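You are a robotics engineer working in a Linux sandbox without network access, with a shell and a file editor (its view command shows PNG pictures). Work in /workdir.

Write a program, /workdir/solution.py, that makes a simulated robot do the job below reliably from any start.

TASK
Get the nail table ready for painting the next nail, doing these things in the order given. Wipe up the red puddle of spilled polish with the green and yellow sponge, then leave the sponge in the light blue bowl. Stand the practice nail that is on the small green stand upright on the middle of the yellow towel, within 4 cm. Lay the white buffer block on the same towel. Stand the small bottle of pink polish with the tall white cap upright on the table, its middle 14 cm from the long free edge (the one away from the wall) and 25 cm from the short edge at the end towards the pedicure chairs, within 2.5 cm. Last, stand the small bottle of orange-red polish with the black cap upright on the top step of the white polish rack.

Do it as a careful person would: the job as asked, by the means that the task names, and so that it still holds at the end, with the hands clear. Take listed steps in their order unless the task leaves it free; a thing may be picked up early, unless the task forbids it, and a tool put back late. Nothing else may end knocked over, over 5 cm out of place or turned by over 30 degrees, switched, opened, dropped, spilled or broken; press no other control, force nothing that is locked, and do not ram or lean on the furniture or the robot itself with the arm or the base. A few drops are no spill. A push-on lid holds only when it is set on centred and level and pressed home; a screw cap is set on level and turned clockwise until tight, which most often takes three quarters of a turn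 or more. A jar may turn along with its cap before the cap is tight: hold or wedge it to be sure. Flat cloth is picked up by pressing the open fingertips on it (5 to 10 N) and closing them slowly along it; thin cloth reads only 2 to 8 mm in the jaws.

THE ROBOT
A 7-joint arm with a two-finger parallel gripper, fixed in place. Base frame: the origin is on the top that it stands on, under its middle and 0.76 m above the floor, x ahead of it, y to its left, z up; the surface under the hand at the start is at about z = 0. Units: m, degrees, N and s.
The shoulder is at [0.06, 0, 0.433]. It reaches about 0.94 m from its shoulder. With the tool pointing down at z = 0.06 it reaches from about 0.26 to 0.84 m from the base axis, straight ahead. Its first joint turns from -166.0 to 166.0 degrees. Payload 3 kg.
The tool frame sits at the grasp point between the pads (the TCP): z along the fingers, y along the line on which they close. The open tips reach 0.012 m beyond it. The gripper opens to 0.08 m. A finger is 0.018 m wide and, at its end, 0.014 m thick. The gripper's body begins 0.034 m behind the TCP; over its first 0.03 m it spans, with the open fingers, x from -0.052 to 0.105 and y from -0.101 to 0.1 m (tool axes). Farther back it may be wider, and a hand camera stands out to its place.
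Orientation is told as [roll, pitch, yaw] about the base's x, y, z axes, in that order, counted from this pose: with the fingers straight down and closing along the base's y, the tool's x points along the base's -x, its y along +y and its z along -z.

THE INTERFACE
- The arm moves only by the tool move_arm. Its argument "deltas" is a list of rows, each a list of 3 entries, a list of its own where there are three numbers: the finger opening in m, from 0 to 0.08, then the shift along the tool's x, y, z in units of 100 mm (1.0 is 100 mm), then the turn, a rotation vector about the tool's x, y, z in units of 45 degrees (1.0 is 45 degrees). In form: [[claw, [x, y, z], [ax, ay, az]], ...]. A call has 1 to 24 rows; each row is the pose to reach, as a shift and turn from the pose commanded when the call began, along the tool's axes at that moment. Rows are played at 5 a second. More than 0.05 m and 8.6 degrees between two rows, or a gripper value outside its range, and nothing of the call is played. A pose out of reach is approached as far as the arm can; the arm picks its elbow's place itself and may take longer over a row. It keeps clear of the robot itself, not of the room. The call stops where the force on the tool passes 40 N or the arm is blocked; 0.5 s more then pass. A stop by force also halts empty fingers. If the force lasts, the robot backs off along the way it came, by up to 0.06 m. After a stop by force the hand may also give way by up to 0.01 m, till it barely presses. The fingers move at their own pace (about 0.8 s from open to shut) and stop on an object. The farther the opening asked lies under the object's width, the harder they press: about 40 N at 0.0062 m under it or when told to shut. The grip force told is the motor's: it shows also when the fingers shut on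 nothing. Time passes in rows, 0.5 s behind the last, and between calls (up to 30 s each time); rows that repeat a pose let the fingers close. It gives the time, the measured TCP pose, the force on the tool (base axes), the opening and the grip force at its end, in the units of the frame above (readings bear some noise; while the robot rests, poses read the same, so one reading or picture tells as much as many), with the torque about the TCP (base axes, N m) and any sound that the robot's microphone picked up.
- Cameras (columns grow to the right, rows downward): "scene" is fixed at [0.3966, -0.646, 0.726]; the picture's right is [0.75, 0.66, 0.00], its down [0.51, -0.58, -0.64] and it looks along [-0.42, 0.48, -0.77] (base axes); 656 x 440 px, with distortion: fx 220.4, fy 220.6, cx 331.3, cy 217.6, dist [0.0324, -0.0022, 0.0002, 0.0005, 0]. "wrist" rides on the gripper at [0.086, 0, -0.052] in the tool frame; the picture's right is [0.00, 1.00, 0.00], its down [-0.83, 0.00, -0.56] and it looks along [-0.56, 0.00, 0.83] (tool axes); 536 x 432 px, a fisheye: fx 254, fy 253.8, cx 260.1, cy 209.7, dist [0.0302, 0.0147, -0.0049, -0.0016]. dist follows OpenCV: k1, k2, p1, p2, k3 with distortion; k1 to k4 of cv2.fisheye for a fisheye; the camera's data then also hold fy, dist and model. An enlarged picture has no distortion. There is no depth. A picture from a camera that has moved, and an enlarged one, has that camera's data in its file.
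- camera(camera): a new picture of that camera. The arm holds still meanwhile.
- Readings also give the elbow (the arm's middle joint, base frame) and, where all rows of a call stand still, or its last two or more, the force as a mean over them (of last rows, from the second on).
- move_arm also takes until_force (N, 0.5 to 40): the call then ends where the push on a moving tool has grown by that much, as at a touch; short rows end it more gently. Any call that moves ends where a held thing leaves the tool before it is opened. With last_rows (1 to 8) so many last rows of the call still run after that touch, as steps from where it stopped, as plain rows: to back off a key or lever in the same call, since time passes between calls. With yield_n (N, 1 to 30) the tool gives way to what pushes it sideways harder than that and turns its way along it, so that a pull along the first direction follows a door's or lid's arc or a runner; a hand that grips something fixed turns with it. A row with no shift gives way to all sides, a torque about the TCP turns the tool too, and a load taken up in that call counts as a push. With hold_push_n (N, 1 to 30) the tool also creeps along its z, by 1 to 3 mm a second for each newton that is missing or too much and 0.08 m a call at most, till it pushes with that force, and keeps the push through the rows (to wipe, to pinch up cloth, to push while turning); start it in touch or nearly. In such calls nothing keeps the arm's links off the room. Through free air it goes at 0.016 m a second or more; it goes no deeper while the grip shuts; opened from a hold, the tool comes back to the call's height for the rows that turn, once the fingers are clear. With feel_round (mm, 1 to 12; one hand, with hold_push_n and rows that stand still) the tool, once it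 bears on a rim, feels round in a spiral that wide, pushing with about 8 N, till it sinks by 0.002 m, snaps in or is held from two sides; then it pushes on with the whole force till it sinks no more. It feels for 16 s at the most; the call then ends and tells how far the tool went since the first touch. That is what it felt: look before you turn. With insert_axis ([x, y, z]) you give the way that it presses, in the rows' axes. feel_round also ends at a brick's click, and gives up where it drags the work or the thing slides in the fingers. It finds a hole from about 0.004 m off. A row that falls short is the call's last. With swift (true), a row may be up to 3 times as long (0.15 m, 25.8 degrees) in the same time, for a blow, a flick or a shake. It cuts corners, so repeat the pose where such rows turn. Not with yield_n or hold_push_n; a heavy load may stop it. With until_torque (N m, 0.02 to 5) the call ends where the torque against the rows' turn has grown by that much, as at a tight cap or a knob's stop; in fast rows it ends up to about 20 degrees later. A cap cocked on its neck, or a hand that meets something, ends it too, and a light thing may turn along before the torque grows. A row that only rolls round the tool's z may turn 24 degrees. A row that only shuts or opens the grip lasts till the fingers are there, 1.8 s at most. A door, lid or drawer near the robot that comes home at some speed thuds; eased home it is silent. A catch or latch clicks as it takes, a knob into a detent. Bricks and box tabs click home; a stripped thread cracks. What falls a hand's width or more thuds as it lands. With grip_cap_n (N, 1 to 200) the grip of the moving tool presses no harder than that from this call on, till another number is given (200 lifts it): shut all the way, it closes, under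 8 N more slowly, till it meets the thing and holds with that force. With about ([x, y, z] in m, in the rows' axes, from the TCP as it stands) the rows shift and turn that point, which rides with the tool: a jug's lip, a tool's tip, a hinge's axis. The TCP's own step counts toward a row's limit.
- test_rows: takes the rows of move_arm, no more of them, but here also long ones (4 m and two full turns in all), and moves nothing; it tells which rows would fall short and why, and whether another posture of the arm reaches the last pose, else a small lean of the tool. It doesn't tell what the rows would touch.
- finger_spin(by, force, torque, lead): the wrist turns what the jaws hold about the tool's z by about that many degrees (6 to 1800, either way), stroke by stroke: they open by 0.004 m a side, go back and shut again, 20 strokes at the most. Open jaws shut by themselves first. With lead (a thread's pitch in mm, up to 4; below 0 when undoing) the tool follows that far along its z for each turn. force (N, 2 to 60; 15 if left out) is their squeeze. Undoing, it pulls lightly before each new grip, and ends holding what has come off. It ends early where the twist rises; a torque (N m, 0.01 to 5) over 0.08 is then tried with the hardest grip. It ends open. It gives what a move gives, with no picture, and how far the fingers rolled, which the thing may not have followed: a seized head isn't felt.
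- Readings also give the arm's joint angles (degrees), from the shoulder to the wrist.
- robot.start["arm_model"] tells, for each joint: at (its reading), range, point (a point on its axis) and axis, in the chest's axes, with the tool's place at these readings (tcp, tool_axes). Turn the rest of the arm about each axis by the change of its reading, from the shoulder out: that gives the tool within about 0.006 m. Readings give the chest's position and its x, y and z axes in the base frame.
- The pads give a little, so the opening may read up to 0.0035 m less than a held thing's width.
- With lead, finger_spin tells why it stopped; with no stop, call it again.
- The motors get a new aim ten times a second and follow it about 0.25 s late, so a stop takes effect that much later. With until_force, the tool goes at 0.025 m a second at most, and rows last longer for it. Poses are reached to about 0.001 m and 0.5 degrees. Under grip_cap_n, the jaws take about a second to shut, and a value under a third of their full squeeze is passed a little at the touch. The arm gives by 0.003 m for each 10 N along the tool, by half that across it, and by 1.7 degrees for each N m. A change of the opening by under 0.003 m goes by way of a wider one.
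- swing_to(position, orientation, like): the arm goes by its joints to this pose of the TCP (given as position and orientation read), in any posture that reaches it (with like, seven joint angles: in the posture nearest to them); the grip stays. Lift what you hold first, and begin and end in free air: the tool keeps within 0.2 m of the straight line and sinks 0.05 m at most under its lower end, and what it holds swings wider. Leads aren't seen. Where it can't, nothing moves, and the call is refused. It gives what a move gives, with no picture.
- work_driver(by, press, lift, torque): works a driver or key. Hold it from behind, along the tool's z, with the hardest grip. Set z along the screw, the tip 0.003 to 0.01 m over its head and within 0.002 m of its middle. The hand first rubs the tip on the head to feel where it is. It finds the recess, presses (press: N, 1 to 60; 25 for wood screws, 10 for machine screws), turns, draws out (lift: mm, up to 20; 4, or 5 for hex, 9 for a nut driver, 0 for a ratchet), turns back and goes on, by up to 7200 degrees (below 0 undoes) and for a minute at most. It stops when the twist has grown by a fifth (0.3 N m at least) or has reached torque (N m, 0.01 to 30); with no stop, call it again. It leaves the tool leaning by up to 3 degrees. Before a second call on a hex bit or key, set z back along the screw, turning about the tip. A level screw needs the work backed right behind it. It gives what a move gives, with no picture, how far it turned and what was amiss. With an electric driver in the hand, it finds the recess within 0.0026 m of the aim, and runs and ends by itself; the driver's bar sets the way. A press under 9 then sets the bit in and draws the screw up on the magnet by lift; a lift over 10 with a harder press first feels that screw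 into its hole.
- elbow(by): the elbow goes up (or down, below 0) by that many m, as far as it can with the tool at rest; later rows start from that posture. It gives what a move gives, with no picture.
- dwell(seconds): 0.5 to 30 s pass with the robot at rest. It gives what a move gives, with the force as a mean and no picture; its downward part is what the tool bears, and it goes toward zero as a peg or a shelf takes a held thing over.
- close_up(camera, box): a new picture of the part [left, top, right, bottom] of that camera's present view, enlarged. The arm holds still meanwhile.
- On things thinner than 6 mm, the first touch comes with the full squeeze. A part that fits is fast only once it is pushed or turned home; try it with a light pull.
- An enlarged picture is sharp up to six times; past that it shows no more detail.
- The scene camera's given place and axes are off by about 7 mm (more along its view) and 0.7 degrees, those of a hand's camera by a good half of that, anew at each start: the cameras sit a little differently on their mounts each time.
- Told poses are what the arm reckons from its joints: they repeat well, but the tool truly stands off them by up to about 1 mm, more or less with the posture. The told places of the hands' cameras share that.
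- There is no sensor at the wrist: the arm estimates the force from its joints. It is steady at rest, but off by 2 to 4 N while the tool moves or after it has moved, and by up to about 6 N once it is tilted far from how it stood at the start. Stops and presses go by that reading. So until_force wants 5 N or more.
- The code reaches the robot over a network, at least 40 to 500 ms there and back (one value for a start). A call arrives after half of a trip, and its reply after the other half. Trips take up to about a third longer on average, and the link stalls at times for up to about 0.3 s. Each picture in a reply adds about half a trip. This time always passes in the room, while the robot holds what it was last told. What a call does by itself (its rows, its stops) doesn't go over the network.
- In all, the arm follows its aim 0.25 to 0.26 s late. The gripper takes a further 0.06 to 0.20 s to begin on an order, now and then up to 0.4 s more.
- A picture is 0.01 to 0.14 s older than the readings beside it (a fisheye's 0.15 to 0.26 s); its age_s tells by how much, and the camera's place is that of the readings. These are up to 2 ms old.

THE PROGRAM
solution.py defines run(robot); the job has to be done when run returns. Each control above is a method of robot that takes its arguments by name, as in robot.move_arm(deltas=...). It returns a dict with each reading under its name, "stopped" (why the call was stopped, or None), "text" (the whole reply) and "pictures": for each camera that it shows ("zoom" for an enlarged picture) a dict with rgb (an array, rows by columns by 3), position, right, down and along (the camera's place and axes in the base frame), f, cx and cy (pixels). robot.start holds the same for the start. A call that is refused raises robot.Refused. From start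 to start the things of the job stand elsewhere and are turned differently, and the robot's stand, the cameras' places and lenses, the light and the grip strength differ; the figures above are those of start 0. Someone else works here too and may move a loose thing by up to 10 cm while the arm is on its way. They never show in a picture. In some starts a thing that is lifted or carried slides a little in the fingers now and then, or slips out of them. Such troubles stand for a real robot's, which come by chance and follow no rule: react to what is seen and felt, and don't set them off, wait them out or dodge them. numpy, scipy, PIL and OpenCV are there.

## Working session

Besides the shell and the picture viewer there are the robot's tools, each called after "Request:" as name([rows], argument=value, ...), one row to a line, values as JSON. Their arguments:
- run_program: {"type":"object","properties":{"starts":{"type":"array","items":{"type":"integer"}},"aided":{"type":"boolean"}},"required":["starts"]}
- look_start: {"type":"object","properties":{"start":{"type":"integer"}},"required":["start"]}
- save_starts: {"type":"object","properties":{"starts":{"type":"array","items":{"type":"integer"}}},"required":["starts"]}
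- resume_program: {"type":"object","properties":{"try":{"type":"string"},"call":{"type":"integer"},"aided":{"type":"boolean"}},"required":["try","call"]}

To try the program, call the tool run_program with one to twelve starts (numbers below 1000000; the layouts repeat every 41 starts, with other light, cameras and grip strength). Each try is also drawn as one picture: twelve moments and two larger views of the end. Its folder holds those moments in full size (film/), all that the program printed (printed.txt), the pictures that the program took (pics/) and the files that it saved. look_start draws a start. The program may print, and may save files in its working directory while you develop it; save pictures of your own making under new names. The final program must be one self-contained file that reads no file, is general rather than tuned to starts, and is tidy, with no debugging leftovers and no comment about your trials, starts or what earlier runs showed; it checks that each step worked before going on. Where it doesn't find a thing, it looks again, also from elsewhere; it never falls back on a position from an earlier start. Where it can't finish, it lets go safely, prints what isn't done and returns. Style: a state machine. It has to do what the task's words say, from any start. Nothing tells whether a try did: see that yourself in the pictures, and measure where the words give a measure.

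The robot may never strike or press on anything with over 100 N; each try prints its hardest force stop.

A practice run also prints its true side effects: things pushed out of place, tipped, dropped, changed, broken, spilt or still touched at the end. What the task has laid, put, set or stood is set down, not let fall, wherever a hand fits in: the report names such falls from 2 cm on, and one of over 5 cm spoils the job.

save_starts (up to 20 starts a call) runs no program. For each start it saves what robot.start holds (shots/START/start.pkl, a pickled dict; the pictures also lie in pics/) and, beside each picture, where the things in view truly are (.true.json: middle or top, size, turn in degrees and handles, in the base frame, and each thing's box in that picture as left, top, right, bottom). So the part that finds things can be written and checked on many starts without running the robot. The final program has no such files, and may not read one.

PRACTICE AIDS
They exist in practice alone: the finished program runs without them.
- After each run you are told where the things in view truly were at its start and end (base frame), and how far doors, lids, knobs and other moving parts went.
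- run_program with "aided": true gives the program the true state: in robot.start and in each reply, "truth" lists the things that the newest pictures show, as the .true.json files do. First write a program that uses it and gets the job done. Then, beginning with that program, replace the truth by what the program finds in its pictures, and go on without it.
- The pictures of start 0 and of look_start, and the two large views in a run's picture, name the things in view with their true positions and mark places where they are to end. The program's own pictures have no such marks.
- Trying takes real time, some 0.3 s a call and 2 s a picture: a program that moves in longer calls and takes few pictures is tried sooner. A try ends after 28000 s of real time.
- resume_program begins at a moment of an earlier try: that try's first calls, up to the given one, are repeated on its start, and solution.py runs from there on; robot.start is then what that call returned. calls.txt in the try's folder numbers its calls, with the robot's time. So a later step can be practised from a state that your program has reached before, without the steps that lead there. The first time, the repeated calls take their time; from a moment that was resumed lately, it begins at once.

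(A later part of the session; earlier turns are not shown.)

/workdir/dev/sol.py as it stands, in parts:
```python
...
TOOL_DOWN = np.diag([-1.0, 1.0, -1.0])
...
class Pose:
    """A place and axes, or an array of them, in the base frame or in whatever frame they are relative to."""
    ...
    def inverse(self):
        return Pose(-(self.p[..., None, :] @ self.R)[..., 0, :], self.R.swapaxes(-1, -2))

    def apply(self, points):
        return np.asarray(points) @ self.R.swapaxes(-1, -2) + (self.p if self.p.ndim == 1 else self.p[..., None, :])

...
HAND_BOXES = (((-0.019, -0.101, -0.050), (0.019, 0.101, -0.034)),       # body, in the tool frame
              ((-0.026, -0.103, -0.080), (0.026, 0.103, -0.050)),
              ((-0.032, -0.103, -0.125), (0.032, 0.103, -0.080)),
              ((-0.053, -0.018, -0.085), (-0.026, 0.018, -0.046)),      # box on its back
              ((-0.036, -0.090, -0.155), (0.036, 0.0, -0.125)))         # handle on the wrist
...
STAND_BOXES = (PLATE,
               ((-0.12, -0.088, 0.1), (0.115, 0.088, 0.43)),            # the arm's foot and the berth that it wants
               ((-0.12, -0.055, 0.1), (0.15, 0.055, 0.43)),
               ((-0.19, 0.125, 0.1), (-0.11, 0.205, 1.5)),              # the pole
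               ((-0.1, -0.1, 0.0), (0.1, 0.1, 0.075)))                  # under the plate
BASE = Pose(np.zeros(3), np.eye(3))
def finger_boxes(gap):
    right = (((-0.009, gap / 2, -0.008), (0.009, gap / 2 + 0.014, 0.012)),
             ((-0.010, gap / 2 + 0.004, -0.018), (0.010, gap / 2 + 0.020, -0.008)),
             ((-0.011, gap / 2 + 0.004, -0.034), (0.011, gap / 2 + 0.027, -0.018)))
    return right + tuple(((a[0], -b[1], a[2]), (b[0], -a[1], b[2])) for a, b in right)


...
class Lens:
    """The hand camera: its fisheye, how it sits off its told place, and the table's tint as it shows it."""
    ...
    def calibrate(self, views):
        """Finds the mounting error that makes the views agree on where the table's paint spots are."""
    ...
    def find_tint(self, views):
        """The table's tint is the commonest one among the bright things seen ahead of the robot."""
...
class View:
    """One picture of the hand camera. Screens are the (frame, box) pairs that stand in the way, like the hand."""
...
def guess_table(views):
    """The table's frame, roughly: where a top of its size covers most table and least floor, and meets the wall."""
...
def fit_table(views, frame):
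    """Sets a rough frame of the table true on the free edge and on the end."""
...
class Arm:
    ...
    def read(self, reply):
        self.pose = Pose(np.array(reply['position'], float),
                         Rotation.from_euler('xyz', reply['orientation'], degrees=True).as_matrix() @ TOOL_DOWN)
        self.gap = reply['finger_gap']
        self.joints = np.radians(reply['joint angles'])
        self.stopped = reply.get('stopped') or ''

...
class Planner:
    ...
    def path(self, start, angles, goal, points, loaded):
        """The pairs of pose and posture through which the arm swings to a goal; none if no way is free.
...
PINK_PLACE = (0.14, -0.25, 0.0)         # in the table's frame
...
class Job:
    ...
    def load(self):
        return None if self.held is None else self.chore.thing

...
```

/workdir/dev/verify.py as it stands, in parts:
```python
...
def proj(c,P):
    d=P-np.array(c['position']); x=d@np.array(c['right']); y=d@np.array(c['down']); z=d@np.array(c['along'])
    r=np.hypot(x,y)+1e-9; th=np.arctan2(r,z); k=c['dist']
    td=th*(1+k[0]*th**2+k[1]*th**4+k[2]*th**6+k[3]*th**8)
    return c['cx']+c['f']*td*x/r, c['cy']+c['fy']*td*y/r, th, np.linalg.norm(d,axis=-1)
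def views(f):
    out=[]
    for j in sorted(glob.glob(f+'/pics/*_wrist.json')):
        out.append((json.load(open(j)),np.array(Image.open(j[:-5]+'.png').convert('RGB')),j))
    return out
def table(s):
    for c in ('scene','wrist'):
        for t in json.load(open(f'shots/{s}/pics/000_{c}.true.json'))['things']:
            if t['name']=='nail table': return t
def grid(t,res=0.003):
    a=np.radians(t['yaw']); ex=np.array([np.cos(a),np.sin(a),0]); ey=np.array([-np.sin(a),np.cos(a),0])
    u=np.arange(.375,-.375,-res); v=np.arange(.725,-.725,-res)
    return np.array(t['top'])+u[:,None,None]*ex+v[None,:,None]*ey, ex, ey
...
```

View /workdir/dev/ve.png

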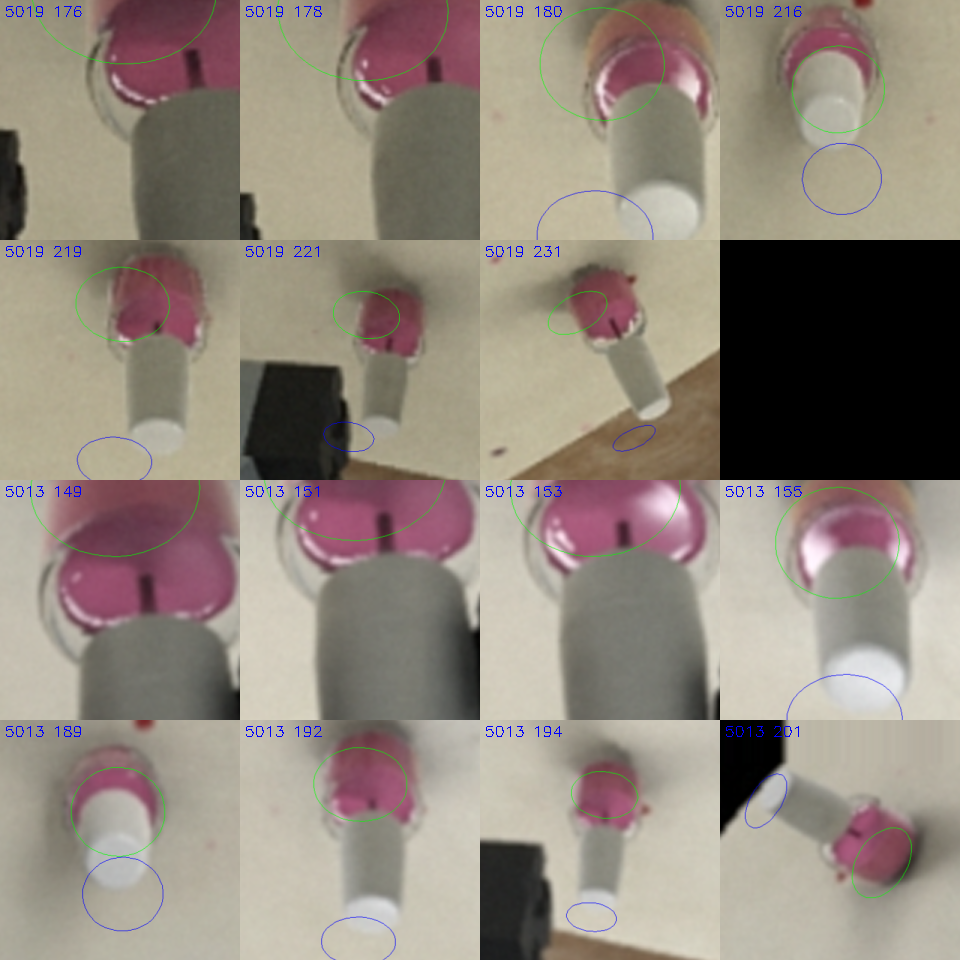

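```bash
cd /workdir; cat > dev/verify6.py <<'E'
import sys; sys.path.insert(0,'dev')
from verify import *
from scipy.optimize import least_squares
for s,marks in ((5019,{216:(110,122),219:(158,197),221:(138,188),231:(175,168)}),(5013,{189:(117,140),192:(132,194),194:(117,180)})):
    t=table(s); P,ex,ey=grid(t); goal=np.array(t['top'])+ex*(-.375+.14)+ey*(.725-.25); obs=[]
    for n,(u,v) in marks.items():
        c=json.load(open(f'runs/040_start{s}/pics/{n}_wrist.json')); x,y,_,_=proj(c,goal[None]+[0,0,.03]); obs.append((c,x[0]+(u-120)/3,y[0]+(v-120)/3))
    f=lambda p:np.ravel([[proj(c,p[None])[0][0]-x,proj(c,p[None])[1][0]-y] for c,x,y in obs])
    r=least_squares(f,goal+[0,0,.076]); print(s,'cap top - goal (mm)',((r.x-goal)*1000).round(1),'dist',np.hypot(*(r.x-goal)[:2]).round(4),'resid px',r.fun.round(1))
E
python3 dev/verify6.py; grep -n "" runs/040_start5019/calls.txt | sed -n 135,160p | cut -c1-80
```

```text
5019 cap top - goal (mm) [  0.7 -13.5  66.9] dist 0.0135 resid px [ 0.4  0.6  0.8  0.5  1.  -0.2 -1.5 -0.1]
5013 cap top - goal (mm) [ 0.  -4.3 63.2] dist 0.0043 resid px [ 0.9  1.3  0.2  0.2  2.2 -1. ]
135:135 216.5 s swing_to
136:136 216.8 s camera
137:137 218.4 s move_arm
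138:138 218.8 s camera
139:139 221.3 s move_arm
140:140 223.0 s move_arm
141:141 224.6 s move_arm
142:142 226.8 s swing_to
143:143 228.9 s swing_to
144:144 230.1 s move_arm
145:145 232.7 s move_arm
146:146 233.9 s move_arm
147:147 234.2 s camera
148:148 235.3 s move_arm
149:149 235.6 s camera
150:150 237.1 s move_arm
151:151 237.4 s camera
152:152 239.1 s swing_to
153:153 241.3 s swing_to
154:154 242.9 s swing_to
155:155 244.0 s swing_to
156:156 244.3 s camera
157:157 245.4 s move_arm
158:158 245.7 s camera
159:159 248.3 s move_arm
160:160 250.0 s move_arm
```

```bash
cd /workdir; sed -n 17,68p src/c_table.py; cat > dev/w2.py <<'E'
import sys; sys.path.insert(0,'/workdir/dev')
exec(open('/workdir/dev/sol.py').read(),globals())
import verify as V, pickle, glob
from multiprocessing import Pool
def load(f,s,n=11):
    st=pickle.load(open(f'shots/{s}/start.pkl','rb')); pic=st['pictures']['wrist']; lens=Lens(pic)
    tool0=Pose(np.array(st['position']),Rotation.from_euler('xyz',st['orientation'],degrees=True).as_matrix()@TOOL_DOWN)
    cam=lambda c:Pose(np.array(c['position'],float),Rotation.from_matrix(np.array([c['right'],c['down'],c['along']]).T).as_matrix())
    rel=cam(pic).inverse()@tool0; views=[]
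    for c,im,j in [v for v in V.views(f) if '000_' not in v[2]][:n]:
        tool=cam(c)@rel
        views.append(View(dict(c,rgb=im),lens,[(tool,b) for b in finger_boxes(.08)+HAND_BOXES[:3]]+[(BASE,b) for b in STAND_BOXES]))
    return lens,views
def one(f):
    s=int(f.split('start')[1]); lens,views=load(f,s)
    lens.find_tint(views[:3]); lens.calibrate(views[:3]); g=guess_table(views[:3]); lens.calibrate(views); T=fit_table(views,g)
    t=V.table(s); P,ex,ey=V.grid(t); goal=np.array(t['top'])+ex*(-.375+.14)+ey*(.725-.25)
    d=T.apply(np.array([PINK_PLACE]))[0]-goal
    return s,s%41,t['top'][:2],t['yaw'],round(1000*d@ex,1),round(1000*d@ey,1),round(np.degrees(T.yaw)-t['yaw'],2),(1000*lens.error).round(1).tolist()
if __name__=='__main__':
    with Pool(2) as p:
        for r in p.imap(one,sorted(glob.glob('runs/037_*')+glob.glob('runs/040_*'))): print(*r)
E
time timeout 560 python3 dev/w2.py
```

```text
def guess_table(views):
    """The table's frame, roughly: where a top of its size covers most table and least floor, and meets the wall."""
    cell, half = 0.01, 150
    ticks = cell * np.arange(-half, half + 1)
    top, floor, wall = (share_seen(views, colours, level_grid(ticks, ticks))
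                        for colours in (('table', 'yellow'), ('floor',), ('wall',)))
    depth, length = round(TABLE_DEPTH / cell), round(TABLE_LENGTH / cell)
    fits = []
    for degrees in range(0, 360, 2):
        spin = cv2.getRotationMatrix2D((half, half), -degrees, 1.0)
        inside, behind = (cv2.warpAffine(image, spin, top.shape) for image in (top - floor - wall, wall - floor))
        score = cv2.boxFilter(inside, -1, (length, depth), anchor=(length - 1, 0), normalize=False)
        score[:-depth] += cv2.boxFilter(behind, -1, (length, 15), anchor=(length - 1, 0), normalize=False)[depth:]
        i, j = np.unravel_index(score.argmax(), score.shape)
        fits.append((score[i, j], degrees, ticks[i], ticks[j]))
    score, degrees, x, y = max(fits)
    if score < 0.2 * depth * length:
        raise Trouble('the table is not in sight')
    return level_pose(0, 0, 0, np.radians(degrees)) @ level_pose(x, y)


def table_edge(views, frame, along, place):
    """Offset and slope of the step from table to no table; place(along, outward) gives table coordinates."""
    outward = np.arange(-0.15, 0.15, 0.002)
    points = np.dstack(np.broadcast_arrays(*place(along[:, None], outward), 0.0))
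    share = share_seen(views, ('table', 'yellow'), frame.apply(points))
    step = ndimage.correlate1d(share, np.r_[np.ones(10), -np.ones(10)] / 10, mode='nearest')
    clear = step.max(1) > 0.5
    along, across = along[clear], outward[step.argmax(1)][clear] - 0.001
    lines = [np.polyfit(along[[i, j]], across[[i, j]], 1)
             for i, j in itertools.combinations(range(0, len(along), 4), 2) if along[j] - along[i] > 0.1]
    lines = [line for line in lines if abs(line[0]) < 0.08]
    if not lines:
        raise Trouble("the table's edge is not in sight")
    on_line = max((abs(np.polyval(line, along) - across) < 0.004 for line in lines), key=np.sum)
    return np.polyfit(along[on_line], across[on_line], 1)[::-1]


def fit_table(views, frame):
    """Sets a rough frame of the table true on the free edge and on the end."""
    for _ in range(2):
        offset, slope = table_edge(views, frame, np.arange(-TABLE_LENGTH, 0, 0.01), lambda along, out: (-out, along))
        frame = frame @ level_pose(-offset, 0, 0, np.arctan(slope))
    offset, slope = table_edge(views, frame, np.arange(0.02, TABLE_DEPTH - 0.1, 0.005), lambda *place: place)
    return frame @ level_pose(0, offset + slope * TABLE_DEPTH / 3)


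def is_on_table(frame, points, margin=0.0):
    x, y, _ = np.moveaxis(frame.local(points), -1, 0)
    return within(x, margin, TABLE_DEPTH - margin) & within(-y, margin, TABLE_LENGTH - margin)


5001 40 [0.339, 0.05] -45.0 1.3 -1.1 -0.07 [4.1, 2.1, 3.8, 4.6, 0.9, 7.2]
5002 0 [0.255, 0.225] 0.0 1.0 -1.2 -0.11 [1.4, 0.6, 0.7, -1.8, -4.6, -10.6]
5003 1 [0.255, 0.175] 0.0 -1.5 2.7 -0.03 [2.3, 0.4, -1.8, -2.4, 9.0, 6.8]
5004 2 [0.255, 0.025] 0.0 1.5 -0.0 -0.02 [1.6, 1.3, -3.2, -2.1, 0.4, 2.6]
5005 3 [0.339, -0.021] -45.0 0.2 -1.0 -0.02 [-0.5, -3.0, 1.5, -3.3, -6.7, -4.2]
5006 4 [0.255, 0.025] 0.0 1.9 -2.0 -0.02 [1.1, 1.0, 8.6, -6.0, -3.4, 4.9]
5007 5 [0.255, 0.025] 0.0 2.5 -0.4 0.03 [-0.2, -0.1, 8.2, -5.0, -7.0, -1.9]
5008 6 [0.255, 0.225] 0.0 0.5 1.5 0.03 [-0.2, 0.4, -2.8, -9.3, 2.5, -1.7]
5009 7 [0.339, 0.05] -45.0 2.0 -2.8 -0.11 [-3.0, 0.4, -6.1, -2.2, 5.8, -3.2]
5010 8 [0.339, -0.021] -45.0 1.9 -0.6 0.03 [2.2, 0.8, -1.9, 3.0, 3.7, -4.6]
5011 9 [0.255, 0.175] 0.0 3.1 -4.2 -0.07 [-5.8, 1.1, 1.1, -1.4, 0.9, -0.1]
5012 10 [0.255, 0.025] 0.0 2.0 0.4 -0.08 [2.3, -0.9, -2.0, 3.8, -10.9, -7.0]
5013 11 [0.255, 0.225] 0.0 0.4 3.7 0.05 [0.7, 7.4, 0.9, 1.5, -1.6, -8.6]
5014 12 [0.255, 0.225] 0.0 -0.5 2.0 0.15 [-0.4, 1.2, 3.8, -2.5, 2.1, -5.0]
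5015 13 [0.255, 0.225] 0.0 1.7 -0.9 -0.04 [0.6, -0.9, 2.8, -3.3, 1.2, 3.2]
5016 14 [0.255, -0.075] 0.0 0.6 1.3 -0.04 [0.4, 0.0, -7.6, -5.4, 1.6, -0.2]
5017 15 [0.255, 0.025] 0.0 2.0 2.6 0.03 [-1.0, 3.1, 3.9, 4.5, -1.5, -0.3]
5018 16 [0.255, 0.025] 0.0 2.0 0.4 -0.02 [0.9, -0.5, 1.6, -9.0, 5.5, 0.5]
5019 17 [0.255, 0.275] 0.0 2.1 -3.0 0.03 [0.0, 6.1, -1.4, 2.8, -4.8, 2.6]
5020 18 [0.255, 0.225] 0.0 2.6 -1.2 -0.21 [1.0, -0.9, 0.7, -7.3, -1.4, -2.1]
5021 19 [0.339, 0.05] -45.0 1.9 0.7 0.05 [0.9, 4.6, 1.2, -1.6, 5.7, -2.1]
5022 20 [0.339, 0.049] -45.0 3.0 -2.9 -0.07 [2.7, 0.2, 2.2, -1.3, 2.2, 1.5]
5023 21 [0.255, 0.225] 0.0 2.5 -1.1 -0.06 [0.3, 1.2, 8.2, 3.3, -3.3, 2.8]
5024 22 [0.255, 0.025] 0.0 1.4 -1.0 -0.04 [5.1, 0.2, 0.5, 0.7, -0.3, -5.7]
real	0m29.675s
user	0m55.137s
sys	0m0.817s
```

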